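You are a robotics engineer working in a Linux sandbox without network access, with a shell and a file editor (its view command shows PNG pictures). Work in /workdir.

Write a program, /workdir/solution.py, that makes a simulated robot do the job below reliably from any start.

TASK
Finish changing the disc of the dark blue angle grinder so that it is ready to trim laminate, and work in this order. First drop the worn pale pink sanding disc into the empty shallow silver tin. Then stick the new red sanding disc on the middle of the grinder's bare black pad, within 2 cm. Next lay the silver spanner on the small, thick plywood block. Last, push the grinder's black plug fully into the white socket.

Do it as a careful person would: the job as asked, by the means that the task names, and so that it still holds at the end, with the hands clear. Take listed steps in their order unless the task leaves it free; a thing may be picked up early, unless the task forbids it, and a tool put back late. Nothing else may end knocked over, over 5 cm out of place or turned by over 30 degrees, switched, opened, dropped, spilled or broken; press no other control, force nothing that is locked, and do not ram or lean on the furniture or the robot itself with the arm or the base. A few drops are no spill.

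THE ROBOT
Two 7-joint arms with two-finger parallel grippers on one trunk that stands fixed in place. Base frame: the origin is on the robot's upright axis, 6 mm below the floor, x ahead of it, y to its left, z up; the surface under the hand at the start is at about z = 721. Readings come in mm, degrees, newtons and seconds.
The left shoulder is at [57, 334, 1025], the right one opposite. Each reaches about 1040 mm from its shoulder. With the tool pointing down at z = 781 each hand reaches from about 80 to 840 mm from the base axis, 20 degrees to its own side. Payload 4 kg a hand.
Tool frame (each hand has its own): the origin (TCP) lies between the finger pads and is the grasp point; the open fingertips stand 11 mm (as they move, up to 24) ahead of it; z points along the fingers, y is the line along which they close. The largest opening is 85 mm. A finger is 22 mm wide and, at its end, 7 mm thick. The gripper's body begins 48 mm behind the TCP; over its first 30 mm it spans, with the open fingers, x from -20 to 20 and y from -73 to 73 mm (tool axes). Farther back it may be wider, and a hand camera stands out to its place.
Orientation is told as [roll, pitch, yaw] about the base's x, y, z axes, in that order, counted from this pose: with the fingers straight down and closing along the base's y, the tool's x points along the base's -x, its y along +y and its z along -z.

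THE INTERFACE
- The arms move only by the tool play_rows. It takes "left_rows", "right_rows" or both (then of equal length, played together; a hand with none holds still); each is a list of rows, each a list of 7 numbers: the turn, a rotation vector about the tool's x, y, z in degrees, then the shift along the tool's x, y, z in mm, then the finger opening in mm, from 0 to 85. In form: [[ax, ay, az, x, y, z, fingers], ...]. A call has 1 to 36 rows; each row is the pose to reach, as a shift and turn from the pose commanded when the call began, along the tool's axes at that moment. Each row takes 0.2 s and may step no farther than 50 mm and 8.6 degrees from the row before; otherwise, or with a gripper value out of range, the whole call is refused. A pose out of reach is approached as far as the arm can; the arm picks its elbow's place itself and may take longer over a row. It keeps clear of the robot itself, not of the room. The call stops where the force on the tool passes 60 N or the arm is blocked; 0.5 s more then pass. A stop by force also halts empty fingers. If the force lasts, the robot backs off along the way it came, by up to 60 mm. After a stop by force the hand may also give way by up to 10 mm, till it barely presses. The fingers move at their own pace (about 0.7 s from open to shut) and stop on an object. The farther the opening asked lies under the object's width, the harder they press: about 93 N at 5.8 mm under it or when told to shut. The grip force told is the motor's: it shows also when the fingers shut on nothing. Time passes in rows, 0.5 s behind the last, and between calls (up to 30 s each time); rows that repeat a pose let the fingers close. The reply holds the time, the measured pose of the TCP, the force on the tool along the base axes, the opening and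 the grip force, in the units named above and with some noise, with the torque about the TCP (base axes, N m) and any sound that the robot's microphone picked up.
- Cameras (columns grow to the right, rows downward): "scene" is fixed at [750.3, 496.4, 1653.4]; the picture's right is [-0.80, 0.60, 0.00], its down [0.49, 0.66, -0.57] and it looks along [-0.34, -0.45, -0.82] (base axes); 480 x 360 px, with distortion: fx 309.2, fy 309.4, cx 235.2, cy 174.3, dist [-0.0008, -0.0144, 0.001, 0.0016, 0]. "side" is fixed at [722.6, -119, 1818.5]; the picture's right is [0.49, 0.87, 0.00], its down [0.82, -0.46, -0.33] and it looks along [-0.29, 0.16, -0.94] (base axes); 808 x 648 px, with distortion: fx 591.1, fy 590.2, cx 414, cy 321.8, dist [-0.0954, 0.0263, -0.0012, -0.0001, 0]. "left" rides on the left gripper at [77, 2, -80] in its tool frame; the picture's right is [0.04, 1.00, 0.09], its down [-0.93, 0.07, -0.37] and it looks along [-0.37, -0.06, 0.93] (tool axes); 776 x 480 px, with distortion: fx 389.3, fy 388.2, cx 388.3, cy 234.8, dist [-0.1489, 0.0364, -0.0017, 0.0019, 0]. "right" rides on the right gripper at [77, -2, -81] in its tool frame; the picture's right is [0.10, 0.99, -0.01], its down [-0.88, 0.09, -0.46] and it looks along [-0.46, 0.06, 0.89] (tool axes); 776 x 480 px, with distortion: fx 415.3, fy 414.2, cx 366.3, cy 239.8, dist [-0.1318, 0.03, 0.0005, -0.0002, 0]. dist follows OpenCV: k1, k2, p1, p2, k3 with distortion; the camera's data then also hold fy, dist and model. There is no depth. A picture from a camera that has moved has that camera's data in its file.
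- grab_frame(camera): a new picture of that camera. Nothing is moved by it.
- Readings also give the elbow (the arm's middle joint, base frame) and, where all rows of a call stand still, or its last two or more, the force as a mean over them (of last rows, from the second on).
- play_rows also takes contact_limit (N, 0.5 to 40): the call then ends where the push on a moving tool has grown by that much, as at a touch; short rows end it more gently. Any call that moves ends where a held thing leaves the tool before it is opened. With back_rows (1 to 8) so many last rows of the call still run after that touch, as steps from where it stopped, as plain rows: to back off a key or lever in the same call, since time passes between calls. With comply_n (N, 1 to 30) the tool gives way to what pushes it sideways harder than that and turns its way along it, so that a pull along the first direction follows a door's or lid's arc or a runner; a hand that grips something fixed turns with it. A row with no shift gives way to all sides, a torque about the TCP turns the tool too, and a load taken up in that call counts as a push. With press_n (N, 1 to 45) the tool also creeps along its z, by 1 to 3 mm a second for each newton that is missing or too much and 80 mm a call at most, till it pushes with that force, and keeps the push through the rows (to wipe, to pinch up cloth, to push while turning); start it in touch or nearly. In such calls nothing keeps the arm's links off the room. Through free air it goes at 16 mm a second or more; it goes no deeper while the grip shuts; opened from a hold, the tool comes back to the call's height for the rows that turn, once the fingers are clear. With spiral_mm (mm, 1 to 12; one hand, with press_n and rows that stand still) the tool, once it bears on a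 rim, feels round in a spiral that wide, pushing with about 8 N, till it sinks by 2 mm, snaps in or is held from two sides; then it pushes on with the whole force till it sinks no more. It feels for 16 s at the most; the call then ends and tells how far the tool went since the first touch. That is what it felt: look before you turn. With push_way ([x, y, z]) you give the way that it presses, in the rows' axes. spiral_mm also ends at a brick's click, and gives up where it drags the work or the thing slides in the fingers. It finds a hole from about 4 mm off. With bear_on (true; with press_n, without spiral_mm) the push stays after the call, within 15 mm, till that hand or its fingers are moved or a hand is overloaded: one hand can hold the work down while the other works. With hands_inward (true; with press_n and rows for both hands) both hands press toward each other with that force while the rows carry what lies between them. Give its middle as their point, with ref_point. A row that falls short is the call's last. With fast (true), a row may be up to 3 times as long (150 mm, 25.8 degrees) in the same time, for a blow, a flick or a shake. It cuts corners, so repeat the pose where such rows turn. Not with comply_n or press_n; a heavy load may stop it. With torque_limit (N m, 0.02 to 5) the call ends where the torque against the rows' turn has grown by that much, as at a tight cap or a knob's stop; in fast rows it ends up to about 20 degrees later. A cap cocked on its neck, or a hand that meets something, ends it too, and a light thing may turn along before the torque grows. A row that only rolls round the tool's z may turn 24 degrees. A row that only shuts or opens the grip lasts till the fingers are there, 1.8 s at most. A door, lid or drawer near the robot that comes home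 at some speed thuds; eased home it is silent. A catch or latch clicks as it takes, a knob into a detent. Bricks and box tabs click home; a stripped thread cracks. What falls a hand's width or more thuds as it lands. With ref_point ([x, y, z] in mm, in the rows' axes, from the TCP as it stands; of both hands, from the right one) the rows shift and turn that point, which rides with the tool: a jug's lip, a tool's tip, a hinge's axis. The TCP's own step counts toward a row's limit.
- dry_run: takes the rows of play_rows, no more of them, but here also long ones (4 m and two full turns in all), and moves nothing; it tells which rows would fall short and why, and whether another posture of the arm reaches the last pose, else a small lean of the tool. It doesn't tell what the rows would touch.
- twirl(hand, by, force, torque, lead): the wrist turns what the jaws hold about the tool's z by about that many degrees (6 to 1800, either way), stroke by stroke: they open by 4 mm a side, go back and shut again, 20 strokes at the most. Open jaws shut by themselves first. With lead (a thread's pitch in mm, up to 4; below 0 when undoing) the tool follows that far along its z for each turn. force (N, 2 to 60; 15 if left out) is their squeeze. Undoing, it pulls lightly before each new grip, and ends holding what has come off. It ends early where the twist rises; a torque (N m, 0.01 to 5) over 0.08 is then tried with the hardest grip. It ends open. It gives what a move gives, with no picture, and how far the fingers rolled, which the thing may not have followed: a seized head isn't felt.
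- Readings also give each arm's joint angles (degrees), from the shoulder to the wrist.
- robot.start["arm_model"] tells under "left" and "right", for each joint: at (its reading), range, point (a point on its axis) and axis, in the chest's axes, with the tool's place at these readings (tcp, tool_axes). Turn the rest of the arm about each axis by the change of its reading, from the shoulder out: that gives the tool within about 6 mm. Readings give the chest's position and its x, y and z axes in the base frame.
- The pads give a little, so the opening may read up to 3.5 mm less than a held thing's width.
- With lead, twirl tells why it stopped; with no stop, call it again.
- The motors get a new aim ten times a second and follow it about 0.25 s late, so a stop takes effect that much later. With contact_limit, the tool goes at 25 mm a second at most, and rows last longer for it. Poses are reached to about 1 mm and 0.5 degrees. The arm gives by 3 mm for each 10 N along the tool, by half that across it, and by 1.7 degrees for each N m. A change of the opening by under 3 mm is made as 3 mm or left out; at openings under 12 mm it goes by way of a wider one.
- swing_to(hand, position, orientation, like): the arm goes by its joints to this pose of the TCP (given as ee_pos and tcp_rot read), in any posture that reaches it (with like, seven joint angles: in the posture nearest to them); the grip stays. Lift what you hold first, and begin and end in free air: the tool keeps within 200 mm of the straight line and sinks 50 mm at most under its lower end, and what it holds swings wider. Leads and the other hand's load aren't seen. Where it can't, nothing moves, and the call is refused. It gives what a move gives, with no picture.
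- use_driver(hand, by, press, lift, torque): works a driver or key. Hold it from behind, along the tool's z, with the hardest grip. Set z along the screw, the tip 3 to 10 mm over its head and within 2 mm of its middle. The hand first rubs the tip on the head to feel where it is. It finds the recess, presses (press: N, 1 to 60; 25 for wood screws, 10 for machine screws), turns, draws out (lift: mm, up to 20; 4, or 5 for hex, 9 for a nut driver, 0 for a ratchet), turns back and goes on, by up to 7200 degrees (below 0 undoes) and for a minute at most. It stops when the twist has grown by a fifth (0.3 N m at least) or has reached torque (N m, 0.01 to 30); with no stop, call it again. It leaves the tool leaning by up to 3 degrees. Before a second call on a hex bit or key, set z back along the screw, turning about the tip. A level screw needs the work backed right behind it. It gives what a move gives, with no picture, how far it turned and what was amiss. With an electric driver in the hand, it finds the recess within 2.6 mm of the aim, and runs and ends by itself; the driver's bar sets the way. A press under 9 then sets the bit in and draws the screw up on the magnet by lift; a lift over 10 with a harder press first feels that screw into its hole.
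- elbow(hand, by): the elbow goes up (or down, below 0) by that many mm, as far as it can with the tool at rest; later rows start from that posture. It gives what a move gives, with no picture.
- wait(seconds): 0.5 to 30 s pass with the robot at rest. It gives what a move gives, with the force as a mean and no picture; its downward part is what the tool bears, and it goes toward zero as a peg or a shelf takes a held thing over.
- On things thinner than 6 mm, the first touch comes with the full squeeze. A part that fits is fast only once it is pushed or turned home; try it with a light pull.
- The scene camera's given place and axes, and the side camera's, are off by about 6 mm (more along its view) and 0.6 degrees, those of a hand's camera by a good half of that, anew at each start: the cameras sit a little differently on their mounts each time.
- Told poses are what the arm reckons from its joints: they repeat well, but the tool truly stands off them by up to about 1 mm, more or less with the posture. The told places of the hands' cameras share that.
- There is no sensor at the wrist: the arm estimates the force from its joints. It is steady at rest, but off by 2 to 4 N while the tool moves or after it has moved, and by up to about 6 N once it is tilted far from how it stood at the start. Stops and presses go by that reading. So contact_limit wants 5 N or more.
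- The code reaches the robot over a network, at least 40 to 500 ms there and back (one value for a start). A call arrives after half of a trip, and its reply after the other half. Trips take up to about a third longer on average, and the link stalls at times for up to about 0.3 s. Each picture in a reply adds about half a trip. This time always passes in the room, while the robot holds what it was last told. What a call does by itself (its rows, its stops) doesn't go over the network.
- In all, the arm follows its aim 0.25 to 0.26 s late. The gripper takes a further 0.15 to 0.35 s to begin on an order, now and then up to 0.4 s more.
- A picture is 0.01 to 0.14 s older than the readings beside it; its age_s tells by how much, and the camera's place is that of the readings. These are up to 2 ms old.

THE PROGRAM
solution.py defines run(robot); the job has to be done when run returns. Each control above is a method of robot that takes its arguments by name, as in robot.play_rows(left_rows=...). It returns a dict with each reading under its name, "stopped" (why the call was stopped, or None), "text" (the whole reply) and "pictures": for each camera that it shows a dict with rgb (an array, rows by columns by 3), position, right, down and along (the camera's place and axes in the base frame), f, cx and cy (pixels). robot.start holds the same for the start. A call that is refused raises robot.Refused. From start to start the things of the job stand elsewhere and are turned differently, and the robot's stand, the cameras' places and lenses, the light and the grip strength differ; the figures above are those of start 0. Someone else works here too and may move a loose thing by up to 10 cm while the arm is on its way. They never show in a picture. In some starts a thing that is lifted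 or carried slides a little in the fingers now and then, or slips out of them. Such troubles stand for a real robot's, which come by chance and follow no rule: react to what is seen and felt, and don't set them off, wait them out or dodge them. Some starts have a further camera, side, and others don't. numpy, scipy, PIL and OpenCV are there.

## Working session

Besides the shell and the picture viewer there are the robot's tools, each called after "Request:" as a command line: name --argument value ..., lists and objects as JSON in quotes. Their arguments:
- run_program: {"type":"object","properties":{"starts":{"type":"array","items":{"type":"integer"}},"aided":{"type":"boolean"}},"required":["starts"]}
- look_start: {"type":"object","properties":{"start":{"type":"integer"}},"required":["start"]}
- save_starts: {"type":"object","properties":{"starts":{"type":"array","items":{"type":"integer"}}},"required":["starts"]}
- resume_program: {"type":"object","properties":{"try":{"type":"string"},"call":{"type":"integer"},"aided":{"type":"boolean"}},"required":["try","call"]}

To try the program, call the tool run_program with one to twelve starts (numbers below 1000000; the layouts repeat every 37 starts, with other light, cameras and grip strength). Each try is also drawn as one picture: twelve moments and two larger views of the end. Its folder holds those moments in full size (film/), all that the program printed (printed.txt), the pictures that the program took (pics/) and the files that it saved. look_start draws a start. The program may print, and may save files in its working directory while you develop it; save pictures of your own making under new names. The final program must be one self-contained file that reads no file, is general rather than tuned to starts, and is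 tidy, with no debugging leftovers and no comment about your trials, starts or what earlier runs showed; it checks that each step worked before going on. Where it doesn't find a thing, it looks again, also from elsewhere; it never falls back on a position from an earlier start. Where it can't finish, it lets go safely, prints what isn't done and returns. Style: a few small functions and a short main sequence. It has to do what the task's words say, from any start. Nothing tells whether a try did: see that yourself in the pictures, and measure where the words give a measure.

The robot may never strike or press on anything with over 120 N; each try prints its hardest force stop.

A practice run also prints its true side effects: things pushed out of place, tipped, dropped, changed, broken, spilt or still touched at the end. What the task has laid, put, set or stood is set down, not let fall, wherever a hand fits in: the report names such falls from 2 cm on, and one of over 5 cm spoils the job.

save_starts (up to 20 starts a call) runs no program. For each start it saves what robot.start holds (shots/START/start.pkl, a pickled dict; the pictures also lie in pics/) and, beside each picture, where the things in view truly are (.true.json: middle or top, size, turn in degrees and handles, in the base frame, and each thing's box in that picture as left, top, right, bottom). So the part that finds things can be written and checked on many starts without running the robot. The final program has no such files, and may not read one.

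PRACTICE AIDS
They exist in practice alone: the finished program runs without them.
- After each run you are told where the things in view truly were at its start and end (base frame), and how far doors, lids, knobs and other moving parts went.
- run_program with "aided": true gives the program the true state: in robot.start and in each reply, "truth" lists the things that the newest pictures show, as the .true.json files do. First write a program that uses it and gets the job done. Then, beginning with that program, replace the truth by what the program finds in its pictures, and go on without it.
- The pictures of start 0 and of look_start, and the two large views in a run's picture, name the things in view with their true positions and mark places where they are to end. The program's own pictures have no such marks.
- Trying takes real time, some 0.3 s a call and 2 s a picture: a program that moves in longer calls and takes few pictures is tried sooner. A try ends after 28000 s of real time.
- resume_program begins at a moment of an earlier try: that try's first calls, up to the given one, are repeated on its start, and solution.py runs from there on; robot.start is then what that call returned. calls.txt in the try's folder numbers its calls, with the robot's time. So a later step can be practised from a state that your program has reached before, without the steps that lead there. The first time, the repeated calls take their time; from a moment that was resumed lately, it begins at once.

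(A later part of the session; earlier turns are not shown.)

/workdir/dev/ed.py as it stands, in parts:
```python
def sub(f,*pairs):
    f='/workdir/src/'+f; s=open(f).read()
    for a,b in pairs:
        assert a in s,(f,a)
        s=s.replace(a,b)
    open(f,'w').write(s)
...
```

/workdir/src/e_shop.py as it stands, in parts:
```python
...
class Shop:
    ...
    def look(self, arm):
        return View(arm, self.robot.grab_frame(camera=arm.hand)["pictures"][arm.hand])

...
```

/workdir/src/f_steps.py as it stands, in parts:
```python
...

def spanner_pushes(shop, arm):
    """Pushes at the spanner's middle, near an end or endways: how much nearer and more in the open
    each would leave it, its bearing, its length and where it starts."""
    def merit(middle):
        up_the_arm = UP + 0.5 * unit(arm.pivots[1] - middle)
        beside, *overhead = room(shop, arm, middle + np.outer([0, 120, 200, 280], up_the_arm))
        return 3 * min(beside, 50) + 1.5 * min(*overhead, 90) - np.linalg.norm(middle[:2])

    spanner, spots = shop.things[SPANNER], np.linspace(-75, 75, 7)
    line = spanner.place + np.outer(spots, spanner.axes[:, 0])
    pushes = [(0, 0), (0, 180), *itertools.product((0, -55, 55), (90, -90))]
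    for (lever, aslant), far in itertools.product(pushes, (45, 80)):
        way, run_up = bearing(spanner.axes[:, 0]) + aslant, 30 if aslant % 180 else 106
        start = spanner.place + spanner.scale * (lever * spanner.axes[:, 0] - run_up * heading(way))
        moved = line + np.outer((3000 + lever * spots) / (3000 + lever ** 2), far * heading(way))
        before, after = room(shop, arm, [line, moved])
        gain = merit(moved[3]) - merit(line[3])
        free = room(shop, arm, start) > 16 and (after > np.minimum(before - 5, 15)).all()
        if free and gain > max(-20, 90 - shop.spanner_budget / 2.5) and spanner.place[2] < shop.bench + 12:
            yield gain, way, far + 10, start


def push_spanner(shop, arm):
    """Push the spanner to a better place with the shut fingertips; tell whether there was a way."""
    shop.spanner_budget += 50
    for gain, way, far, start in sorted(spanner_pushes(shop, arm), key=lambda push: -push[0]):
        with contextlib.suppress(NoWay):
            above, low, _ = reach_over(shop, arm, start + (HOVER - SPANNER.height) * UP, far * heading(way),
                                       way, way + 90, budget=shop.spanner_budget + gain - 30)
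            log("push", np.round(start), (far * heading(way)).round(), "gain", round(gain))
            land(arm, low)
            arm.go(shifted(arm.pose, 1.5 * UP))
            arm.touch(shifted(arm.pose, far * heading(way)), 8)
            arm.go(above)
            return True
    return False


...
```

```bash
cd /workdir && cut -c1-150 runs/060_start127/log.txt | sed 's/stopped in row.*//' | awk '!/find spanner/ || $1!=last {print} /find spanner/{last=$1}' | grep -vE "choose .* gap [0-9]{3}"; cat /tmp/new.txt
```

```text
  422 c1 p0 choose left [697. -14. 866.  -1.  -4. 160.] cost 25 gap 37 (18) play 16
  424 c3 p1 choose left [643.   4. 854.  17. -10.  60.] cost 23 gap 42 (18) play 29
  430 c5 p2 choose left [593.  63. 854.   7. -19.  20.] cost 36 gap 19 (18) play 54
  434 c7 p3 find spanner 3 [698.9 101.4 704.4] 0.40 0.57 scale 0.96
  437 c8 p3 TROUBLE spanner the left arm has no free way there
  446 c13 p3 choose left [ 420.  480. 1140.    0.   -0.   70.] cost 0 gap 20 (18) play 25
  452 c15 p3 choose right [613.  29. 853.  13. -15.  40.] cost 24 gap 37 (18) play 12
  461 c17 p4 choose right [528. 101. 908.   0. -20.   0.] cost 51 gap 39 (18) play 38
  465 c19 p5 choose right [ 697.  -14.  865.   -1.   -4. -200.] cost 101 gap 22 (18) play 21
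  475 c22 p6 find spanner 3 [698.5  99.9 704.7] 0.41 0.51 scale 0.96
  479 c23 p6 TROUBLE spanner the right arm has no free way there
  484 c26 p6 choose right [ 740.  125.  804.   51.    1. -243.] cost 203 gap 3 (17) play 8
  488 c27 p6 push [740. 143. 705.] [ 28. -86.  -0.] gain 127
  499 c29 p6    . right [ 740.5  125.2  724.5   51.3    1.1 -242.6] w 0.0 F [-1.9, 0.9, 0.5]  
  499 c29 p6 land True 1.0
  512 c33 p6 choose right [ 718.  -11.  854.   20.    3. -260.] cost 165 gap -1 (17) play 16
  517 c35 p7 choose right [593.  61. 854.   7. -19.  20.] cost 53 gap 21 (18) play 14
  528 c38 p8 choose right [ 642.    3.  854.   17.  -10. -300.] cost 39 gap 18 (5) play 27
  540 c41 p9 find spanner 3 [707.8  48.7 704.4] 0.50 0.56 scale 0.96
  540 c41 p9 choose right [595.  27. 865.   3.   2. -60.] cost 80 gap 15 (18) play 45
  551 c44 p10 choose right [602.  10. 853.   7. -19.  20.] cost 56 gap 25 (18) play 36
  556 c46 p11 choose right [ 673.  -12.  877.    4.   -2. -300.] cost 26 gap 20 (18) play 35
  569 c49 p12 find spanner 3 [707.7  48.9 704.1] 0.49 0.49 scale 0.96
  572 c50 p12 choose right [ 746.   39.  817.    0.  -12. -193.] cost 120 gap 4 (18) play 10
  577 c52 p13 stayed spanner [-1.5 -0.7] 0.53
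  589 c54 p13    . right [ 746.4   38.5  726.9    0.2  -12.2 -193.3] w 32.6 F [-1.1, 0.4, 2.2]  
  589 c54 p13 land True 0.1
  592 c55 p13    grasp [ 746.6   38.7  727.4    0.1  -12.3 -193.3] w 11.8
  594 c56 p13 choose right [ 477.  215.  833.    5.  -11. -172.] cost 114 gap 1 (18) play 31
  600 c58 p13    load [436.1 210.7 810.3] w 11.8
  600 c58 p14 stayed plywood block [ 1.7 -2.2] 0.28
  600 c58 p14 choose right [436. 215. 917.  -2.  -0. -80.] cost 20 gap 65 (18) play 28
  606 c59 p14    . right [436.4 215.  916.2  -1.8  -0.3 -80. ] w 11.5 F [0.3, 0.6, -0.4]  
  606 c60 p14    load [444.1 171.3 903.4] w 11.5
  606 c60 p15 choose right [380. 211. 908.   0. -17.   0.] cost 9 gap 75 (2) play 49
  611 c62 p15    load [426.1 210.6 908.3] w 11.5
  611 c62 p16 choose right [409. 161. 908.  15.  -8.  60.] cost 28 gap 92 (2) play 4
  616 c64 p16    load [432.1 201.1 907. ] w 11.5
  616 c64 p17 find plywood block 3 [437.5 209.7 716.5] 0.25 0.87 scale 0.95
  616 c64 p17 choose right [398. 205. 833.  -5.  11.   8.] cost 3 gap 20 (20) play 27
  621 c66 p17    load [436.6 209.9 811.1] w 11.5
  621 c66 p18 stayed plywood block [ 0. -0.] 0.31
  633 c68 p18    . right [398.7 205.8 745.4  -4.4  11.2   8.3] w 11.5 F [0.3, -0.3, 1.1]  
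  633 c68 p18 land True -2.1
  640 c72 p18 choose right [403. 149. 898.   4.  -2.  60.] cost 21 gap 81 (12) play 7
  644 c74 p19 choose right [372. 234. 898.  -2.  -5. -20.] cost 5 gap 78 (50) play 26
  648 c76 p20 choose right [ 442.  233.  910.   10.   -2. -100.] cost 25 gap 88 (18) play 45
  653 c78 p21 find spanner 3 [436.8 209.4 720.9] 0.42 0.56 scale 0.92
  653 c78 p21 stayed plywood block [-0.4 -0.4] 0.84
  653 c78 p21 on block [-0.7 -0.2  4.4]
-m3: 3:8FAIL ['[792. 129.]'] 5:5 ['[875. 187.]'] 12:1 13:2 22:1 24:2 30:1 31:1 32:1 35:1
-m33: 2:4 3:1 12:3 13:1 14:1 16:1 24:1 30:1 32:1
-m36: 2:2 3:8FAIL ['[807. 78.]'] 6:2 12:1 14:1 29:2 30:2
```

```bash
cd /workdir/dev && cat > /tmp/e4.py <<'EOF'
from ed import *
sub('f_steps.py',('''        if free and gain > max(-20, 90 - shop.spanner_budget / 2.5) and spanner.place[2] < shop.bench + 12:
''','''        if free and gain > least_gain and spanner.place[2] < shop.bench + 12:
'''),('def spanner_pushes(shop, arm):','def spanner_pushes(shop, arm, least_gain):'),
('''    """Push the spanner to a better place with the shut fingertips; tell whether there was a way."""
    shop.spanner_budget += 50
    for gain, way, far, start in sorted(spanner_pushes(shop, arm), key=lambda push: -push[0]):
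''','''    """Push the spanner to a better place with the shut fingertips, less choosy each time; tell whether it could."""
    shop.spanner_budget += 50
    pushes = spanner_pushes(shop, arm, max(90 - shop.spanner_budget / 2.5, -20))
    for gain, way, far, start in sorted(pushes, key=lambda push: -push[0]):
'''))
EOF
sleep 200; cat /tmp/new.txt; PYTHONPATH=. python3 /tmp/e4.py && cd .. && python3 dev/build.py final && cp solution.py final_b.py && cp -r src src_061 && diff final_a.py final_b.py; awk 'length>120' solution.py | wc -l; python3 -m pyflakes solution.py 2>&1 | head
```

```text
-m3: 3:8FAIL ['[792. 129.]'] 5:5 ['[875. 187.]'] 12:1 13:2 22:1 24:2 30:1 31:1 32:1 35:1
-m33: 2:4 3:1 12:3 13:1 14:1 16:1 24:1 30:1 32:1
-m36: 2:2 3:8FAIL ['[807. 78.]'] 6:2 12:1 14:1 29:2 30:2
-m0: 3:2 5:1 10:1 12:1 13:2 29:1 30:1 35:2
-m30: 3:3 6:1 12:1 13:1 15:1 16:1 20:2 27:1 30:1 35:2
1266 lines
164,165c164,166
<     def press(self, force, rows, **options):
<         return self.play([self.pose] * rows, press_n=force, push_way=(-UP @ axes_of(self.pose)).tolist(), **options)
---
>     def press(self, force, poses, **options):
>         """Go through the poses while pushing straight down."""
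>         return self.play(poses, press_n=force, push_way=(-UP @ axes_of(self.pose)).tolist(), **options)
994c995
<     arm.press(35, 10)
---
>     arm.press(35, [arm.pose] * 10)
1005c1006
< def spanner_pushes(shop, arm):
---
> def spanner_pushes(shop, arm, least_gain):
1023c1024
<         if free and gain > -20 and spanner.place[2] < shop.bench + 12:
---
>         if free and gain > least_gain and spanner.place[2] < shop.bench + 12:
1028c1029
<     """Push the spanner to a better place with the shut fingertips; tell whether there was a way."""
---
>     """Push the spanner to a better place with the shut fingertips, less choosy each time; tell whether it could."""
1030c1031,1032
<     for gain, way, far, start in sorted(spanner_pushes(shop, arm), key=lambda push: -push[0]):
---
>     pushes = spanner_pushes(shop, arm, max(90 - shop.spanner_budget / 2.5, -20))
>     for gain, way, far, start in sorted(pushes, key=lambda push: -push[0]):
1107c1109
<     grasp(arm, centred(plug, arm), 29 * plug.scale, 41 * plug.scale)
---
>     grasp(arm, centred(plug, arm), 29 * plug.scale, 43 * plug.scale)
1110a1113,1127
> def as_held(arm):
>     """The plug in the tool's frame. The grip turns a skewed one flat, and the opening tells how far."""
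>     plug = arm.load
>     skew = np.degrees(np.cross(plug.axes[:, 0], [0, np.sign(plug.axes[1, 0]), 0]))
>     left_over = 3.2 * max(arm.width / plug.scale - 35, 0) / (np.linalg.norm(skew) + 0.1)
>     return plug._replace(axes=turn(skew * max(1 - left_over, 0)) @ plug.axes)
> 
> 
> def rocking(arm, over):
>     """Poses that straighten the plug about its pins and then rock it round a little."""
>     pins = arm.load.place - 20 * arm.load.axes[:, 2]
>     leans = 4 * np.sin(np.linspace(-1, np.pi, 36)).clip(0)[:, None] * heading(30 * np.arange(36))
>     return [by_point(np.r_[by_point(arm.pose, -pins)[:3], over[3:] + lean], pins) for lean in leans]
> 
> 
1115c1132
<     reply = arm.press(15, 5, spiral_mm=7)
---
>     reply = arm.press(15, [arm.pose] * 5, spiral_mm=7)
1118,1122c1135,1142
<         snap = arm.press(45, 12).get("heard") or snap
<     if over[2] - arm.pose[2] < 17:
<         arm.go(at_height(arm.pose, over[2]), step=10)
<         return False
<     if not (snap or arm.press(45, 14, comply_n=3).get("heard")):
---
>         snap = arm.press(45, [arm.pose] * 12).get("heard") or snap
>     if not snap and over[2] - arm.pose[2] > 13:
>         snap = arm.press(45, rocking(arm, over)).get("heard")
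>         snap = snap or arm.press(45, [arm.pose] * 14, comply_n=3).get("heard")
>     if not snap:
>         if over[2] - arm.pose[2] < 17:
>             arm.go(at_height(arm.pose, over[2]), step=10)
>             return False
1124c1144
<     arm.press(2, 4)
---
>     arm.press(2, [arm.pose] * 4)
1130,1135c1150,1154
<     above, over = shop.travel(arm, [(twist, [shifted(over, 40 * UP), over])
<                                     for twist, over in over_socket(shop.things[SOCKET], arm.load, arm.pose)])
<     pins = arm.load.place - 30 * arm.load.axes[:, 2]
<     for tilt in (0, 9, -9):
<         tipped = pose_from(by_point(over, -pins)[:3], axes_of(over) @ turn([0, tilt, 0]), over[5])
<         if insert(arm, by_point(tipped, pins)):
---
>     for tilt in (0, -9, 9):
>         plug = as_held(arm)
>         overs = over_socket(shop.things[SOCKET], plug._replace(axes=turn([0, tilt, 0]) @ plug.axes), arm.pose)
>         above, over = shop.travel(arm, [(twist, [shifted(over, 40 * UP), over]) for twist, over in overs])
>         if insert(arm, over):
1138c1157
<     arm.go(above)
---
>         arm.go(above)
3
python3.13: No module named pyflakes
```

Request:
run_program --starts '[136,137,138,139,140,141,142,143,144,145,146,147]'

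```text
start 136: the program ran to its end; ended at 531 s after 206 calls; force stops 0; side effects: none; picture: runs/061_start136/film.png
truly, at the start (base frame, mm): used sanding disc middle [566.0, -211.0, 897.0], turned 84.0 degrees; shallow tin middle [798.0, -256.0, 802.0], turned -167.0 degrees; new coarse disc middle [578.0, -11.0, 851.0], turned 84.0 degrees; grinder pad face top [798.0, 270.0, 879.0], turned 84.0 degrees; spanner middle [724.0, -83.0, 779.0], turned -171.0 degrees; plywood block middle [532.0, 140.0, 784.0], turned 165.0 degrees; grinder plug middle [470.0, -354.0, 798.0], turned 145.0 degrees; socket middle [387.0, -507.0, 809.0], turned 84.0 degrees; glue spreader middle [779.0, 147.0, 1043.0], turned 162.0 degrees; small wax polish tin middle [578.0, -11.0, 813.0], turned 84.0 degrees; wood stain tin middle [588.0, -208.0, 836.0], turned 84.0 degrees; grinder cord middle [463.0, 224.0, 781.0]; cut-off glue bottle middle [779.0, 147.0, 909.0], turned 137.0 degrees; grinder switch middle [694.0, 246.0, 806.0], slid to 0.0 (shut 0.0, open 11.0); claw hammer middle [565.0, -527.0, 790.0], turned 91.0 degrees; angle grinder middle [674.0, 283.0, 813.0], turned -6.0 degrees
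truly, at the end (base frame, mm): used sanding disc middle [800.0, -251.0, 780.0], turned 98.0 degrees; shallow tin middle [798.0, -256.0, 802.0], turned -167.0 degrees; new coarse disc middle [795.0, 270.0, 879.0], turned 56.0 degrees; grinder pad face top [798.0, 270.0, 879.0], turned 94.0 degrees; spanner middle [528.0, 140.0, 797.0], turned 166.0 degrees; plywood block middle [532.0, 140.0, 784.0], turned 165.0 degrees; grinder plug middle [387.0, -507.0, 823.0], turned 84.0 degrees; socket middle [387.0, -507.0, 809.0], turned 84.0 degrees; claw hammer middle [565.0, -527.0, 790.0], turned 91.0 degrees; wood stain tin middle [588.0, -208.0, 836.0], turned 84.0 degrees; laminate chip middle [675.0, -428.0, 776.0], turned 159.0 degrees
truly, parts that move: grinder switch slides from 0 (shut) to 11 (open) mm: 0 at the start, 0 to 0 on the way, 0 at the end; grinder pad turns from 0 (shut) to 360 (open) degrees: 0 at the start, 0 to 10.4 on the way, 10.4 at the end

start 137: the program ran to its end; ended at 511 s after 183 calls; force stops 0; side effects: none; picture: runs/061_start137/film.png
truly, at the start (base frame, mm): used sanding disc middle [515.0, -131.0, 911.0], turned 90.0 degrees; shallow tin middle [736.0, -135.0, 814.0], turned -19.0 degrees; new coarse disc middle [506.0, 71.0, 861.0], turned 90.0 degrees; grinder pad face top [697.0, 379.0, 892.0], turned 90.0 degrees; spanner middle [644.0, 2.0, 791.0], turned -20.0 degrees; plywood block middle [388.0, 213.0, 796.0], turned -63.0 degrees; grinder plug middle [462.0, -258.0, 810.0], turned -36.0 degrees; socket middle [367.0, -449.0, 821.0], turned 90.0 degrees; glue spreader middle [621.0, 198.0, 1090.0], turned 143.0 degrees; wood stain tin middle [537.0, -126.0, 849.0], turned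 90.0 degrees; small wax polish tin middle [506.0, 71.0, 824.0], turned 90.0 degrees; cut-off glue bottle middle [621.0, 198.0, 938.0], turned 118.0 degrees; claw hammer middle [549.0, -450.0, 803.0], turned 97.0 degrees; laminate chip middle [650.0, -340.0, 788.0], turned -177.0 degrees
truly, at the end (base frame, mm): used sanding disc middle [739.0, -136.0, 792.0], turned 114.0 degrees; shallow tin middle [736.0, -135.0, 814.0], turned -19.0 degrees; new coarse disc middle [695.0, 378.0, 893.0], turned 39.0 degrees; grinder pad face top [697.0, 379.0, 892.0], turned 88.0 degrees; spanner middle [387.0, 213.0, 809.0], turned 117.0 degrees; plywood block middle [388.0, 213.0, 796.0], turned -63.0 degrees; grinder plug middle [367.0, -449.0, 835.0], turned -90.0 degrees; socket middle [367.0, -449.0, 821.0], turned 90.0 degrees; glue spreader middle [621.0, 198.0, 1090.0], turned 143.0 degrees; angle grinder middle [571.0, 378.0, 825.0], turned 0.0 degrees; claw hammer middle [549.0, -450.0, 803.0], turned 97.0 degrees; grinder pad middle [697.0, 379.0, 886.0], turned to -2.0 degrees (shut 0.0, open 360.0); grinder switch middle [595.0, 343.0, 819.0], slid to 0.0 (shut 0.0, open 11.0); flat file middle [622.0, 488.0, 790.0], turned 172.0 degrees; cut-off glue bottle middle [621.0, 198.0, 938.0], turned 118.0 degrees; white drawer front middle [693.0, -509.0, 795.0], turned 84.0 degrees
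truly, parts that move: grinder switch slides from 0 (shut) to 11 (open) mm: 0 at the start, 0 to 0 on the way, 0 at the end; grinder pad turns from 0 (shut) to 360 (open) degrees: 0 at the start, -2 to 0 on the way, -2 at the end

start 138: the program ran to its end; ended at 479 s after 192 calls; force stops 0; side effects: none; picture: runs/061_start138/film.png
truly, at the start (base frame, mm): used sanding disc middle [507.0, -33.0, 817.0], turned 85.0 degrees; shallow tin middle [714.0, -61.0, 730.0], turned 22.0 degrees; new coarse disc middle [514.0, 150.0, 771.0], turned 85.0 degrees; grinder pad face top [711.0, 412.0, 800.0], turned 85.0 degrees; spanner middle [608.0, 57.0, 709.0], turned 0.0 degrees; plywood block middle [469.0, 310.0, 714.0], turned -9.0 degrees; grinder plug middle [386.0, -68.0, 726.0], turned 54.0 degrees; socket middle [348.0, -307.0, 735.0], turned 85.0 degrees; glue spreader middle [619.0, 262.0, 965.0], turned 108.0 degrees; cut-off glue bottle middle [619.0, 262.0, 835.0], turned 83.0 degrees; small wax polish tin middle [514.0, 150.0, 738.0], turned 85.0 degrees; grinder cord middle [439.0, 333.0, 714.0]; wood stain tin middle [527.0, -30.0, 761.0], turned 85.0 degrees; grinder switch middle [616.0, 388.0, 734.0], slid to 0.0 (shut 0.0, open 10.0); claw hammer middle [509.0, -322.0, 719.0], turned 92.0 degrees; angle grinder middle [597.0, 422.0, 740.0], turned -5.0 degrees
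truly, at the end (base frame, mm): used sanding disc middle [719.0, -60.0, 710.0], turned 52.0 degrees; shallow tin middle [714.0, -61.0, 730.0], turned 22.0 degrees; new coarse disc middle [712.0, 412.0, 801.0], turned 125.0 degrees; grinder pad face top [711.0, 412.0, 800.0], turned 85.0 degrees; spanner middle [469.0, 310.0, 725.0], turned -9.0 degrees; plywood block middle [469.0, 310.0, 714.0], turned -9.0 degrees; grinder plug middle [348.0, -307.0, 749.0], turned 85.0 degrees; socket middle [348.0, -307.0, 735.0], turned 85.0 degrees; glue spreader middle [619.0, 262.0, 965.0], turned 108.0 degrees; cut-off glue bottle middle [619.0, 262.0, 835.0], turned 83.0 degrees
truly, parts that move: grinder switch slides from 0 (shut) to 10 (open) mm: 0 at the start, 0 to 0 on the way, 0 at the end; grinder pad turns from 0 (shut) to 360 (open) degrees: 0 at the start, -0.3 to 0.7 on the way, -0.3 at the end

start 139: the program ran to its end; ended at 662 s after 247 calls; force stops 0; side effects: spanner was dropped, not set down; picture: runs/061_start139/film.png
truly, at the start (base frame, mm): used sanding disc middle [503.0, -158.0, 820.0], turned 88.0 degrees; shallow tin middle [751.0, -26.0, 732.0], turned 176.0 degrees; new coarse disc middle [499.0, 27.0, 773.0], turned 88.0 degrees; grinder pad face top [682.0, 300.0, 803.0], turned 88.0 degrees; spanner middle [651.0, -13.0, 711.0], turned 78.0 degrees; plywood block middle [515.0, 187.0, 716.0], turned 178.0 degrees; grinder plug middle [427.0, -268.0, 728.0], turned 103.0 degrees; socket middle [358.0, -442.0, 737.0], turned 88.0 degrees; glue spreader middle [661.0, 169.0, 961.0], turned 137.0 degrees; wood stain tin middle [523.0, -154.0, 763.0], turned 88.0 degrees; cut-off glue bottle middle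 [661.0, 169.0, 834.0], turned 112.0 degrees; claw hammer middle [522.0, -448.0, 721.0], turned 95.0 degrees; grinder cord middle [436.0, 215.0, 716.0]; small wax polish tin middle [499.0, 27.0, 740.0], turned 88.0 degrees; laminate chip middle [610.0, -343.0, 708.0], turned 173.0 degrees; grinder switch middle [589.0, 271.0, 736.0], slid to 0.0 (shut 0.0, open 10.0)
truly, at the end (base frame, mm): used sanding disc middle [755.0, -27.0, 712.0], turned 110.0 degrees; shallow tin middle [753.0, -27.0, 732.0], turned 176.0 degrees; new coarse disc middle [682.0, 303.0, 803.0], turned 29.0 degrees; grinder pad face top [682.0, 300.0, 803.0], turned 88.0 degrees; spanner middle [526.0, 202.0, 728.0], turned 3.0 degrees; plywood block middle [512.0, 201.0, 716.0], turned -177.0 degrees; grinder plug middle [358.0, -442.0, 751.0], turned 89.0 degrees; socket middle [358.0, -442.0, 737.0], turned 88.0 degrees; glue spreader middle [661.0, 169.0, 961.0], turned 137.0 degrees; claw hammer middle [522.0, -448.0, 721.0], turned 95.0 degrees
truly, parts that move: grinder switch slides from 0 (shut) to 10 (open) mm: 0 at the start, 0 to 0 on the way, 0 at the end; grinder pad turns from 0 (shut) to 360 (open) degrees: 0 at the start, -1.4 to 0 on the way, -0.8 at the end

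start 140: the program ran to its end; ended at 523 s after 210 calls; force stops 0; side effects: none; picture: runs/061_start140/film.png
truly, at the start (base frame, mm): used sanding disc middle [579.0, -149.0, 902.0], turned 94.0 degrees; shallow tin middle [829.0, -69.0, 805.0], turned -106.0 degrees; new coarse disc middle [557.0, 51.0, 857.0], turned 94.0 degrees; grinder pad face top [729.0, 367.0, 883.0], turned 94.0 degrees; spanner middle [793.0, 74.0, 783.0], turned -152.0 degrees; plywood block middle [431.0, 124.0, 788.0], turned -90.0 degrees; grinder plug middle [458.0, -212.0, 801.0], turned -5.0 degrees; socket middle [451.0, -473.0, 812.0], turned 94.0 degrees; wood stain tin middle [601.0, -143.0, 840.0], turned 94.0 degrees; glue spreader middle [687.0, 179.0, 1060.0], turned 111.0 degrees; grinder cord middle [424.0, 233.0, 787.0]; small wax polish tin middle [557.0, 51.0, 817.0], turned 94.0 degrees; cut-off glue bottle middle [687.0, 179.0, 919.0], turned 86.0 degrees; claw hammer middle [631.0, -463.0, 794.0], turned 100.0 degrees
truly, at the end (base frame, mm): used sanding disc middle [833.0, -65.0, 784.0], turned 99.0 degrees; shallow tin middle [830.0, -70.0, 805.0], turned -106.0 degrees; new coarse disc middle [727.0, 365.0, 884.0], turned 44.0 degrees; grinder pad face top [729.0, 367.0, 883.0], turned 93.0 degrees; spanner middle [432.0, 118.0, 801.0], turned -90.0 degrees; plywood block middle [431.0, 124.0, 788.0], turned -90.0 degrees; grinder plug middle [451.0, -473.0, 826.0], turned -86.0 degrees; socket middle [451.0, -473.0, 812.0], turned 94.0 degrees; angle grinder middle [604.0, 360.0, 817.0], turned 4.0 degrees; glue spreader middle [687.0, 179.0, 1060.0], turned 111.0 degrees; claw hammer middle [631.0, -463.0, 794.0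], turned 100.0 degrees; grinder switch middle [630.0, 326.0, 810.0], slid to 0.0 (shut 0.0, open 11.0); grinder pad middle [729.0, 367.0, 876.0], turned to -0.3 degrees (shut 0.0, open 360.0); flat file middle [652.0, 445.0, 781.0], turned -173.0 degrees; grinder cord middle [410.0, 206.0, 784.0]
truly, parts that move: grinder switch slides from 0 (shut) to 11 (open) mm: 0 at the start, 0 to 0 on the way, 0 at the end; grinder pad turns from 0 (shut) to 360 (open) degrees: 0 at the start, -0.4 to 0 on the way, -0.3 at the end

start 141: the program ran to its end; ended at 513 s after 197 calls; force stops 0; side effects: none; picture: runs/061_start141/film.png
truly, at the start (base frame, mm): used sanding disc middle [535.0, -236.0, 909.0], turned 85.0 degrees; shallow tin middle [812.0, -288.0, 811.0], turned 155.0 degrees; new coarse disc middle [543.0, -31.0, 857.0], turned 85.0 degrees; grinder pad face top [763.0, 262.0, 890.0], turned 85.0 degrees; spanner middle [754.0, -68.0, 788.0], turned 41.0 degrees; plywood block middle [544.0, 123.0, 793.0], turned 158.0 degrees; grinder plug middle [508.0, -356.0, 801.0], turned 125.0 degrees; socket middle [358.0, -545.0, 818.0], turned 85.0 degrees; wood stain tin middle [558.0, -233.0, 846.0], turned 85.0 degrees; glue spreader middle [713.0, 58.0, 1089.0], turned 100.0 degrees; small wax polish tin middle [543.0, -31.0, 820.0], turned 85.0 degrees; grinder cord middle [431.0, 202.0, 790.0]; cut-off glue bottle middle [713.0, 58.0, 936.0], turned 75.0 degrees; claw hammer middle [539.0, -561.0, 800.0], turned 92.0 degrees; grinder switch middle [658.0, 236.0, 815.0], slid to 0.0 (shut 0.0, open 12.0); angle grinder middle [636.0, 273.0, 822.0], turned -5.0 degrees
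truly, at the end (base frame, mm): used sanding disc middle [816.0, -291.0, 789.0], turned 119.0 degrees; shallow tin middle [812.0, -288.0, 811.0], turned 155.0 degrees; new coarse disc middle [760.0, 264.0, 890.0], turned 84.0 degrees; grinder pad face top [763.0, 262.0, 890.0], turned 83.0 degrees; spanner middle [548.0, 123.0, 806.0], turned -21.0 degrees; plywood block middle [544.0, 123.0, 793.0], turned 158.0 degrees; grinder plug middle [358.0, -545.0, 832.0], turned 85.0 degrees; socket middle [358.0, -545.0, 818.0], turned 85.0 degrees; claw hammer middle [539.0, -561.0, 800.0], turned 92.0 degrees; wood stain tin middle [558.0, -233.0, 846.0], turned 85.0 degrees; laminate chip middle [653.0, -466.0, 784.0], turned 48.0 degrees; amber screw tub middle [723.0, -403.0, 826.0], turned 130.0 degrees; angle grinder middle [636.0, 273.0, 822.0], turned -5.0 degrees
truly, parts that move: grinder switch slides from 0 (shut) to 12 (open) mm: 0 at the start, 0 to 0 on the way, 0 at the end; grinder pad turns from 0 (shut) to 360 (open) degrees: 0 at the start, -7.3 to 0.1 on the way, -2.3 at the end

start 142: the program ran to its end; ended at 572 s after 208 calls; force stops 0; side effects: none; picture: runs/061_start142/film.png
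truly, at the start (base frame, mm): used sanding disc middle [530.0, -142.0, 822.0], turned 86.0 degrees; shallow tin middle [740.0, -144.0, 734.0], turned -15.0 degrees; new coarse disc middle [535.0, 42.0, 777.0], turned 86.0 degrees; grinder pad face top [730.0, 305.0, 805.0], turned 86.0 degrees; spanner middle [696.0, -47.0, 714.0], turned -163.0 degrees; plywood block middle [541.0, 185.0, 718.0], turned -147.0 degrees; grinder plug middle [409.0, -207.0, 730.0], turned -111.0 degrees; socket middle [372.0, -418.0, 740.0], turned 86.0 degrees; glue spreader middle [680.0, 128.0, 952.0], turned 76.0 degrees; claw hammer middle [536.0, -432.0, 725.0], turned 93.0 degrees; wood stain tin middle [549.0, -139.0, 766.0], turned 86.0 degrees; cut-off glue bottle middle [680.0, 128.0, 831.0], turned 51.0 degrees; small wax polish tin middle [535.0, 42.0, 743.0], turned 86.0 degrees; grinder cord middle [416.0, 198.0, 713.0]; amber screw tub middle [673.0, -283.0, 747.0], turned 134.0 degrees; laminate chip middle [631.0, -337.0, 711.0], turned 152.0 degrees
truly, at the end (base frame, mm): used sanding disc middle [744.0, -144.0, 715.0], turned 97.0 degrees; shallow tin middle [740.0, -144.0, 734.0], turned -15.0 degrees; new coarse disc middle [733.0, 306.0, 806.0], turned 135.0 degrees; grinder pad face top [730.0, 305.0, 805.0], turned 85.0 degrees; spanner middle [541.0, 184.0, 730.0], turned -146.0 degrees; plywood block middle [541.0, 185.0, 718.0], turned -147.0 degrees; grinder plug middle [372.0, -418.0, 753.0], turned -94.0 degrees; socket middle [372.0, -418.0, 740.0], turned 86.0 degrees
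truly, parts that move: grinder pad turns from 0 (shut) to 360 (open) degrees: 0 at the start, -0.5 to 0 on the way, -0.5 at the end; grinder switch slides from 0 (shut) to 10 (open) mm: 0 at the start, 0 to 0 on the way, 0 at the end

start 143: the program ran to its end; ended at 460 s after 197 calls; force stops 0; side effects: none; picture: runs/061_start143/film.png
truly, at the start (base frame, mm): used sanding disc middle [501.0, -59.0, 795.0], turned 95.0 degrees; shallow tin middle [669.0, -63.0, 709.0], turned 84.0 degrees; new coarse disc middle [477.0, 119.0, 748.0], turned 95.0 degrees; grinder pad face top [623.0, 405.0, 778.0], turned 95.0 degrees; spanner middle [631.0, 110.0, 689.0], turned -134.0 degrees; plywood block middle [411.0, 240.0, 694.0], turned -107.0 degrees; grinder plug middle [368.0, -148.0, 703.0], turned -77.0 degrees; socket middle [392.0, -350.0, 714.0], turned 95.0 degrees; glue spreader middle [626.0, 249.0, 932.0], turned 167.0 degrees; cut-off glue bottle middle [626.0, 249.0, 809.0], turned 142.0 degrees; wood stain tin middle [519.0, -53.0, 740.0], turned 95.0 degrees; grinder pad middle [623.0, 405.0, 773.0], turned to 0.0 degrees (shut 0.0, open 360.0); grinder switch middle [536.0, 366.0, 713.0], slid to 0.0 (shut 0.0, open 10.0); amber screw tub middle [643.0, -178.0, 722.0], turned 140.0 degrees; angle grinder middle [512.0, 395.0, 719.0], turned 5.0 degrees; claw hammer middle [551.0, -338.0, 699.0], turned 102.0 degrees
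truly, at the end (base frame, mm): used sanding disc middle [674.0, -66.0, 690.0], turned 45.0 degrees; shallow tin middle [669.0, -63.0, 709.0], turned 84.0 degrees; new coarse disc middle [628.0, 402.0, 779.0], turned 46.0 degrees; grinder pad face top [623.0, 405.0, 778.0], turned 95.0 degrees; spanner middle [411.0, 238.0, 706.0], turned -106.0 degrees; plywood block middle [411.0, 240.0, 694.0], turned -107.0 degrees; grinder plug middle [392.0, -350.0, 728.0], turned -85.0 degrees; socket middle [392.0, -350.0, 714.0], turned 95.0 degrees; glue spreader middle [626.0, 249.0, 932.0], turned 167.0 degrees; grinder pad middle [623.0, 405.0, 773.0], turned to 0.4 degrees (shut 0.0, open 360.0); angle grinder middle [512.0, 395.0, 719.0], turned 5.0 degrees
truly, parts that move: grinder pad turns from 0 (shut) to 360 (open) degrees: 0 at the start, 0 to 0.7 on the way, 0.4 at the end; grinder switch slides from 0 (shut) to 10 (open) mm: 0 at the start, 0 to 0 on the way, 0 at the end

start 144: the program ran to its end; ended at 202 s after 82 calls; force stops 0; side effects: none; picture: runs/061_start144/film.png
truly, at the start (base frame, mm): used sanding disc middle [530.0, -159.0, 831.0], turned 85.0 degrees; shallow tin middle [682.0, -178.0, 741.0], turned 83.0 degrees; new coarse disc middle [537.0, 28.0, 788.0], turned 85.0 degrees; grinder pad face top [737.0, 297.0, 813.0], turned 85.0 degrees; spanner middle [643.0, -24.0, 720.0], turned 53.0 degrees; plywood block middle [420.0, 33.0, 725.0], turned -78.0 degrees; grinder plug middle [347.0, -57.0, 736.0], turned -96.0 degrees; socket middle [369.0, -440.0, 747.0], turned 85.0 degrees; glue spreader middle [685.0, 132.0, 996.0], turned 158.0 degrees; claw hammer middle [536.0, -455.0, 731.0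], turned 92.0 degrees; amber screw tub middle [689.0, -306.0, 755.0], turned 52.0 degrees; laminate chip middle [629.0, -373.0, 717.0], turned -164.0 degrees; wood stain tin middle [551.0, -156.0, 773.0], turned 85.0 degrees; cut-off glue bottle middle [685.0, 132.0, 856.0], turned 133.0 degrees; small wax polish tin middle [537.0, 28.0, 752.0], turned 85.0 degrees; white drawer front middle [733.0, -497.0, 724.0], turned 117.0 degrees
truly, at the end (base frame, mm): used sanding disc middle [530.0, -159.0, 831.0], turned 85.0 degrees; shallow tin middle [682.0, -178.0, 741.0], turned 83.0 degrees; new coarse disc middle [537.0, 28.0, 788.0], turned 85.0 degrees; grinder pad face top [737.0, 297.0, 813.0], turned 85.0 degrees; spanner middle [643.0, -24.0, 720.0], turned 53.0 degrees; plywood block middle [420.0, 33.0, 725.0], turned -78.0 degrees; grinder plug middle [347.0, -57.0, 736.0], turned -96.0 degrees; socket middle [369.0, -440.0, 747.0], turned 85.0 degrees; claw hammer middle [536.0, -455.0, 731.0], turned 92.0 degrees
truly, parts that move: grinder switch slides from 0 (shut) to 11 (open) mm: 0 at the start, 0 to 0 on the way, 0 at the end; grinder pad turns from 0 (shut) to 360 (open) degrees: 0 at the start, 0 to 0 on the way, 0 at the end
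Not done: finding the things, worn disc into the tin, new disc onto the pad, spanner onto the block, plug into the socket (the plug is not to be seen).

start 145: the program ran to its end; ended at 502 s after 194 calls; force stops 0; side effects: none; picture: runs/061_start145/film.png
truly, at the start (base frame, mm): used sanding disc middle [529.0, -202.0, 832.0], turned 85.0 degrees; shallow tin middle [766.0, -244.0, 742.0], turned 68.0 degrees; new coarse disc middle [537.0, -13.0, 788.0], turned 85.0 degrees; grinder pad face top [740.0, 256.0, 814.0], turned 85.0 degrees; spanner middle [773.0, -48.0, 720.0], turned -4.0 degrees; plywood block middle [423.0, 89.0, 725.0], turned 100.0 degrees; grinder plug middle [404.0, -187.0, 738.0], turned 137.0 degrees; socket middle [364.0, -483.0, 747.0], turned 85.0 degrees; glue spreader middle [638.0, 140.0, 997.0], turned 110.0 degrees; cut-off glue bottle middle [638.0, 140.0, 856.0], turned 85.0 degrees; claw hammer middle [530.0, -499.0, 731.0], turned 92.0 degrees; amber screw tub middle [674.0, -392.0, 755.0], turned 79.0 degrees; laminate chip middle [624.0, -420.0, 717.0], turned -176.0 degrees; wood stain tin middle [549.0, -198.0, 774.0], turned 85.0 degrees; grinder switch middle [643.0, 232.0, 746.0], slid to 0.0 (shut 0.0, open 11.0); small wax polish tin middle [537.0, -13.0, 752.0], turned 85.0 degrees
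truly, at the end (base frame, mm): used sanding disc middle [770.0, -243.0, 721.0], turned 104.0 degrees; shallow tin middle [766.0, -244.0, 742.0], turned 68.0 degrees; new coarse disc middle [555.0, 94.0, 717.0], turned -59.0 degrees; grinder pad face top [740.0, 256.0, 814.0], turned 85.0 degrees; spanner middle [773.0, -48.0, 720.0], turned -4.0 degrees; plywood block middle [423.0, 89.0, 725.0], turned 100.0 degrees; grinder plug middle [404.0, -187.0, 738.0], turned 137.0 degrees; socket middle [364.0, -483.0, 747.0], turned 85.0 degrees; glue spreader middle [638.0, 140.0, 997.0], turned 110.0 degrees; claw hammer middle [530.0, -499.0, 731.0], turned 92.0 degrees
truly, parts that move: grinder switch slides from 0 (shut) to 11 (open) mm: 0 at the start, 0 to 0 on the way, 0 at the end; grinder pad turns from 0 (shut) to 360 (open) degrees: -0 at the start, -0 to -0 on the way, -0 at the end
Not done: new disc onto the pad, spanner onto the block, plug into the socket (the new disc did not get there).

start 146: the program ran to its end; ended at 1193 s after 596 calls; force stops 0; side effects: none; picture: runs/061_start146/film.png
truly, at the start (base frame, mm): used sanding disc middle [499.0, -199.0, 907.0], turned 88.0 degrees; shallow tin middle [749.0, -230.0, 809.0], turned 42.0 degrees; new coarse disc middle [498.0, 6.0, 860.0], turned 88.0 degrees; grinder pad face top [706.0, 309.0, 888.0], turned 88.0 degrees; spanner middle [705.0, 5.0, 786.0], turned -101.0 degrees; plywood block middle [401.0, 175.0, 791.0], turned 18.0 degrees; grinder plug middle [471.0, -310.0, 805.0], turned -36.0 degrees; socket middle [335.0, -515.0, 816.0], turned 88.0 degrees; glue spreader middle [662.0, 131.0, 1047.0], turned 69.0 degrees; cut-off glue bottle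 middle [662.0, 131.0, 914.0], turned 44.0 degrees; small wax polish tin middle [498.0, 6.0, 821.0], turned 88.0 degrees; wood stain tin middle [522.0, -195.0, 844.0], turned 88.0 degrees; grinder cord middle [374.0, 205.0, 791.0]; grinder switch middle [601.0, 278.0, 814.0], slid to 0.0 (shut 0.0, open 12.0); angle grinder middle [578.0, 314.0, 821.0], turned -2.0 degrees; grinder pad middle [706.0, 309.0, 882.0], turned to 0.0 degrees (shut 0.0, open 360.0)
truly, at the end (base frame, mm): used sanding disc middle [751.0, -226.0, 787.0], turned 103.0 degrees; shallow tin middle [749.0, -230.0, 809.0], turned 42.0 degrees; new coarse disc middle [705.0, 310.0, 889.0], turned 37.0 degrees; grinder pad face top [706.0, 309.0, 888.0], turned 87.0 degrees; spanner middle [402.0, 174.0, 804.0], turned -162.0 degrees; plywood block middle [401.0, 175.0, 791.0], turned 18.0 degrees; grinder plug middle [335.0, -515.0, 830.0], turned -92.0 degrees; socket middle [335.0, -515.0, 816.0], turned 88.0 degrees; claw hammer middle [517.0, -524.0, 798.0], turned 95.0 degrees; laminate chip middle [628.0, -416.0, 783.0], turned -164.0 degrees; angle grinder middle [578.0, 314.0, 821.0], turned -2.0 degrees; wood stain tin middle [522.0, -195.0, 844.0], turned 88.0 degrees; flat file middle [636.0, 396.0, 784.0], turned -179.0 degrees; grinder switch middle [601.0, 278.0, 814.0], slid to 0.0 (shut 0.0, open 12.0); grinder pad middle [706.0, 309.0, 882.0], turned to -1.0 degrees (shut 0.0, open 360.0)
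truly, parts that move: grinder switch slides from 0 (shut) to 12 (open) mm: 0 at the start, 0 to 0 on the way, 0 at the end; grinder pad turns from 0 (shut) to 360 (open) degrees: 0 at the start, -1 to 0 on the way, -1 at the end

start 147: the program ran to its end; ended at 483 s after 183 calls; force stops 0; side effects: none; picture: runs/061_start147/film.png
truly, at the start (base frame, mm): used sanding disc middle [524.0, -139.0, 831.0], turned 89.0 degrees; shallow tin middle [730.0, -153.0, 743.0], turned -78.0 degrees; new coarse disc middle [518.0, 46.0, 786.0], turned 89.0 degrees; grinder pad face top [700.0, 323.0, 814.0], turned 89.0 degrees; spanner middle [636.0, 28.0, 722.0], turned 41.0 degrees; plywood block middle [447.0, 187.0, 727.0], turned 119.0 degrees; grinder plug middle [434.0, -291.0, 739.0], turned 147.0 degrees; socket middle [381.0, -426.0, 748.0], turned 89.0 degrees; glue spreader middle [680.0, 203.0, 977.0], turned 146.0 degrees; cut-off glue bottle middle [680.0, 203.0, 848.0], turned 121.0 degrees; small wax polish tin middle [518.0, 46.0, 752.0], turned 89.0 degrees; grinder switch middle [606.0, 293.0, 747.0], slid to 0.0 (shut 0.0, open 10.0); angle grinder middle [585.0, 326.0, 753.0], turned -1.0 degrees; grinder pad middle [700.0, 323.0, 808.0], turned to 0.0 degrees (shut 0.0, open 360.0); wood stain tin middle [543.0, -135.0, 774.0], turned 89.0 degrees; claw hammer middle [546.0, -431.0, 732.0], turned 96.0 degrees
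truly, at the end (base frame, mm): used sanding disc middle [733.0, -153.0, 723.0], turned 98.0 degrees; shallow tin middle [730.0, -153.0, 743.0], turned -78.0 degrees; new coarse disc middle [694.0, 324.0, 815.0], turned 30.0 degrees; grinder pad face top [700.0, 323.0, 814.0], turned 90.0 degrees; spanner middle [445.0, 186.0, 738.0], turned 119.0 degrees; plywood block middle [447.0, 187.0, 727.0], turned 119.0 degrees; grinder plug middle [381.0, -426.0, 762.0], turned 89.0 degrees; socket middle [381.0, -426.0, 748.0], turned 89.0 degrees; glue spreader middle [680.0, 203.0, 977.0], turned 146.0 degrees
truly, parts that move: grinder switch slides from 0 (shut) to 10 (open) mm: 0 at the start, 0 to 0 on the way, 0 at the end; grinder pad turns from 0 (shut) to 360 (open) degrees: 0 at the start, 0 to 0.9 on the way, 0.9 at the end
```

```bash
cd /workdir; for s in 139 145; do echo == $s; awk '{print $1,$2,$4}' runs/061_start$s/calls.txt | sed -n 70,165p | tr '\n' ';' | sed 's/play_rows/r/g; s/grab_frame/PIC/g'; echo; done; cat dev/pics.py; ls runs/061_start145/pics/*.png | wc -l
```

```text
== 139
70 166.5 PIC;71 170.4 r;72 170.7 PIC;73 174.7 r;74 174.9 PIC;75 179.3 r;76 179.5 PIC;77 183.5 r;78 183.7 PIC;79 185.9 r;80 190.9 r;81 191.2 PIC;82 192.9 r;83 194.8 r;84 196.8 r;85 198.3 r;86 200.0 r;87 201.4 r;88 203.3 r;89 205.1 r;90 213.7 r;91 216.0 r;92 216.3 PIC;93 217.8 r;94 219.3 r;95 221.1 r;96 224.8 r;97 226.4 r;98 228.6 r;99 234.7 r;100 235.0 PIC;101 239.1 r;102 239.3 PIC;103 244.6 r;104 244.9 PIC;105 247.6 r;106 256.3 r;107 258.0 r;108 266.0 r;109 269.4 r;110 270.4 r;111 273.1 r;112 274.6 r;113 281.0 r;114 283.1 r;115 289.9 r;116 290.1 PIC;117 294.3 r;118 294.5 PIC;119 298.5 r;120 298.8 PIC;121 302.0 r;122 306.6 r;123 306.9 PIC;124 315.0 r;125 318.1 r;126 320.1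 r;127 322.0 r;128 326.7 r;129 328.1 r;130 330.0 r;131 332.0 r;132 335.4 r;133 335.6 PIC;134 340.0 r;135 340.2 PIC;136 344.2 r;137 344.4 PIC;138 348.4 r;139 348.6 PIC;140 352.6 r;141 352.8 PIC;142 356.7 r;143 357.0 PIC;144 360.2 r;145 362.0 r;146 362.9 r;147 367.2 r;148 374.1 r;149 374.4 PIC;150 378.3 r;151 378.6 PIC;152 387.3 r;153 389.6 r;154 389.9 PIC;155 392.8 r;156 401.4 r;157 403.9 r;158 404.2 PIC;159 413.0 r;160 416.3 r;161 418.3 r;162 420.4 r;163 422.4 r;164 424.3 r;165 427.5 r;
== 145
70 174.7 PIC;71 178.8 r;72 179.2 PIC;73 183.7 r;74 196.7 swing_to;75 203.6 r;76 203.9 PIC;77 208.4 r;78 208.7 PIC;79 212.7 r;80 212.9 PIC;81 215.2 r;82 221.4 r;83 221.7 PIC;84 223.4 r;85 225.4 r;86 227.6 r;87 229.1 r;88 231.0 r;89 232.4 r;90 234.6 r;91 236.4 r;92 237.9 r;93 239.7 r;94 241.9 r;95 249.9 r;96 251.9 r;97 254.2 r;98 259.4 r;99 264.7 r;100 265.0 PIC;101 269.5 r;102 269.8 PIC;103 278.6 r;104 280.2 r;105 280.4 PIC;106 288.0 r;107 288.3 PIC;108 293.6 r;109 293.9 PIC;110 297.9 r;111 298.2 PIC;112 300.5 r;113 302.1 r;114 303.0 r;115 308.6 r;116 312.0 swing_to;117 314.2 r;118 320.1 r;119 320.4 PIC;120 324.3 r;121 324.5 PIC;122 328.5 r;123 328.9 PIC;124 331.2 r;125 332.9 r;126 333.9 r;127 338.2 r;128 340.2 r;129 347.0 r;130 347.3 PIC;131 352.8 r;132 353.1 PIC;133 357.2 r;134 357.5 PIC;135 359.8 r;136 361.4 r;137 362.4 r;138 367.6 r;139 369.4 r;140 375.2 r;141 375.5 PIC;142 379.5 r;143 379.8 PIC;144 383.8 r;145 384.0 PIC;146 386.3 r;147 388.1 r;148 389.2 r;149 393.5 r;150 395.5 r;151 402.3 r;152 402.7 PIC;153 408.1 r;154 408.4 PIC;155 412.4 r;156 412.7 PIC;157 415.0 r;158 416.8 r;159 418.0 r;160 423.1 r;161 425.1 r;162 431.0 r;163 431.3 PIC;164 435.3 r;165 435.6 PIC;
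import sys
from common import *
run=sorted(glob.glob(f'/workdir/runs/*_start{sys.argv[1]}' if '_' not in sys.argv[1] else '/workdir/runs/%03d_start%d'%tuple(map(int,sys.argv[1].split('_')))))[-1]
fs=[f for f in sorted(glob.glob(run+'/pics/*.png')) if not os.path.basename(f).startswith('000')]
idx=[i for a in sys.argv[2].split(',') for i in (range(int(a.split('-')[0]),int(a.split('-')[1])+1) if '-' in a else [int(a)]) if i<len(fs)]
cols=int(sys.argv[3]) if len(sys.argv)>3 else 3
print(run,len(fs),'pictures'); w=min(776,1560//cols)
sheet([cv2.imread(fs[i])[:,:,::-1] for i in idx],cols,'/tmp/a.png',[f'{i}:'+os.path.basename(fs[i])[:-4] for i in idx],(w,w*480//776))
62
```

View /workdir/runs/061_start145/film.png

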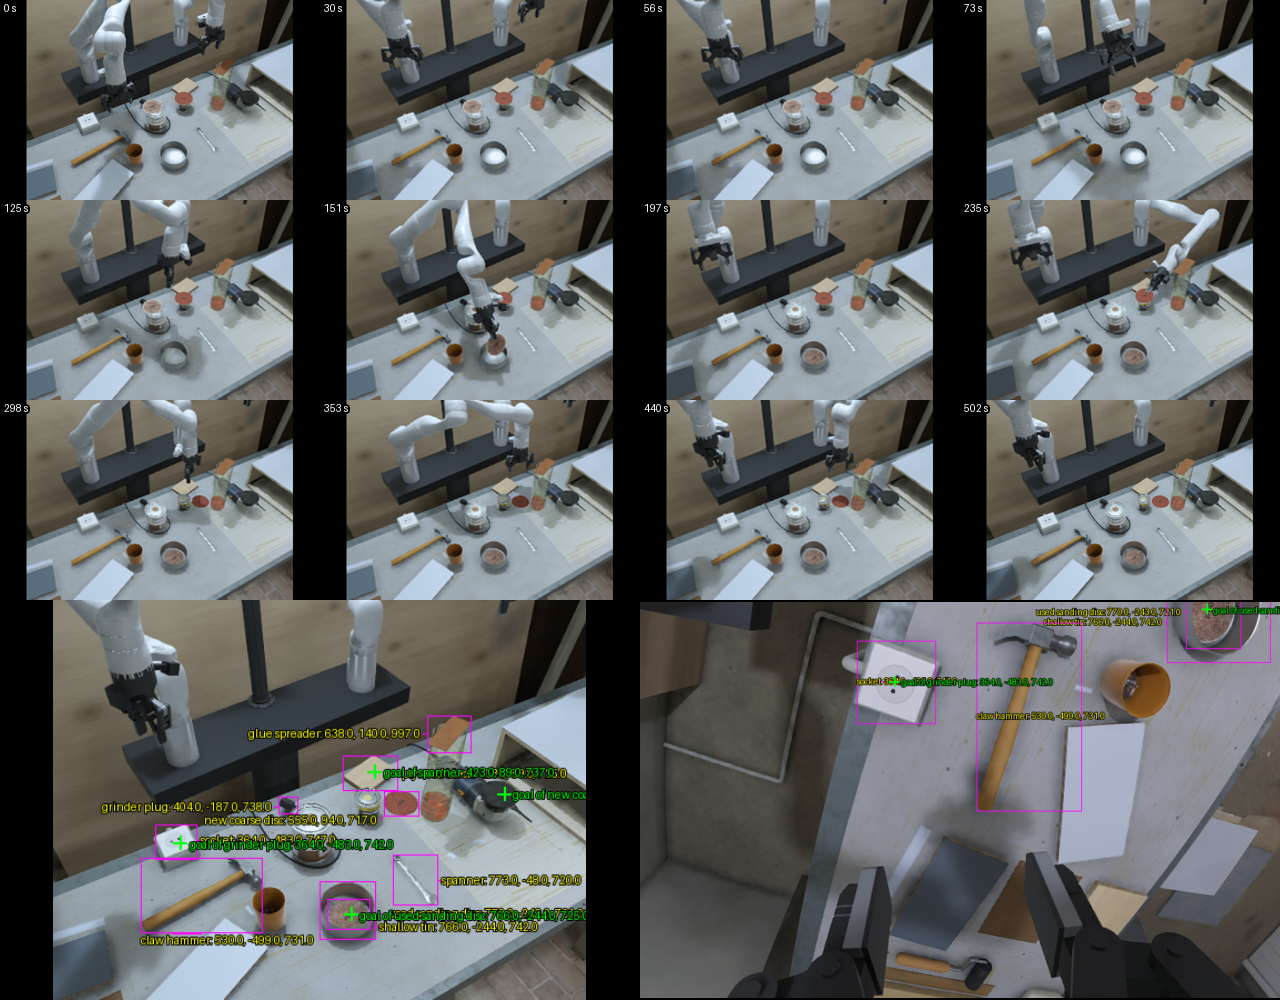

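```bash
cd /workdir/dev && awk '{print $1,$2,$4}' ../runs/061_start145/calls.txt | sed -n 42,72p | tr '\n' ';' | sed 's/play_rows/r/g; s/grab_frame/PIC/g'; python3 pics.py 61_145 21-38 4
```

```text
42 88.0 PIC;43 116.3 r;44 116.5 PIC;45 120.5 r;46 120.8 PIC;47 124.8 r;48 125.0 PIC;49 127.3 r;50 131.8 r;51 132.2 PIC;52 134.0 r;53 135.9 r;54 138.1 r;55 139.5 r;56 141.3 r;57 142.7 r;58 144.7 r;59 146.7 r;60 151.2 r;61 151.5 PIC;62 159.1 r;63 159.4 PIC;64 161.3 r;65 162.6 r;66 164.7 r;67 168.9 r;68 169.2 PIC;69 174.4 r;70 174.7 PIC;71 178.8 r;72 179.2 PIC;/workdir/runs/061_start145 58 pictures
```

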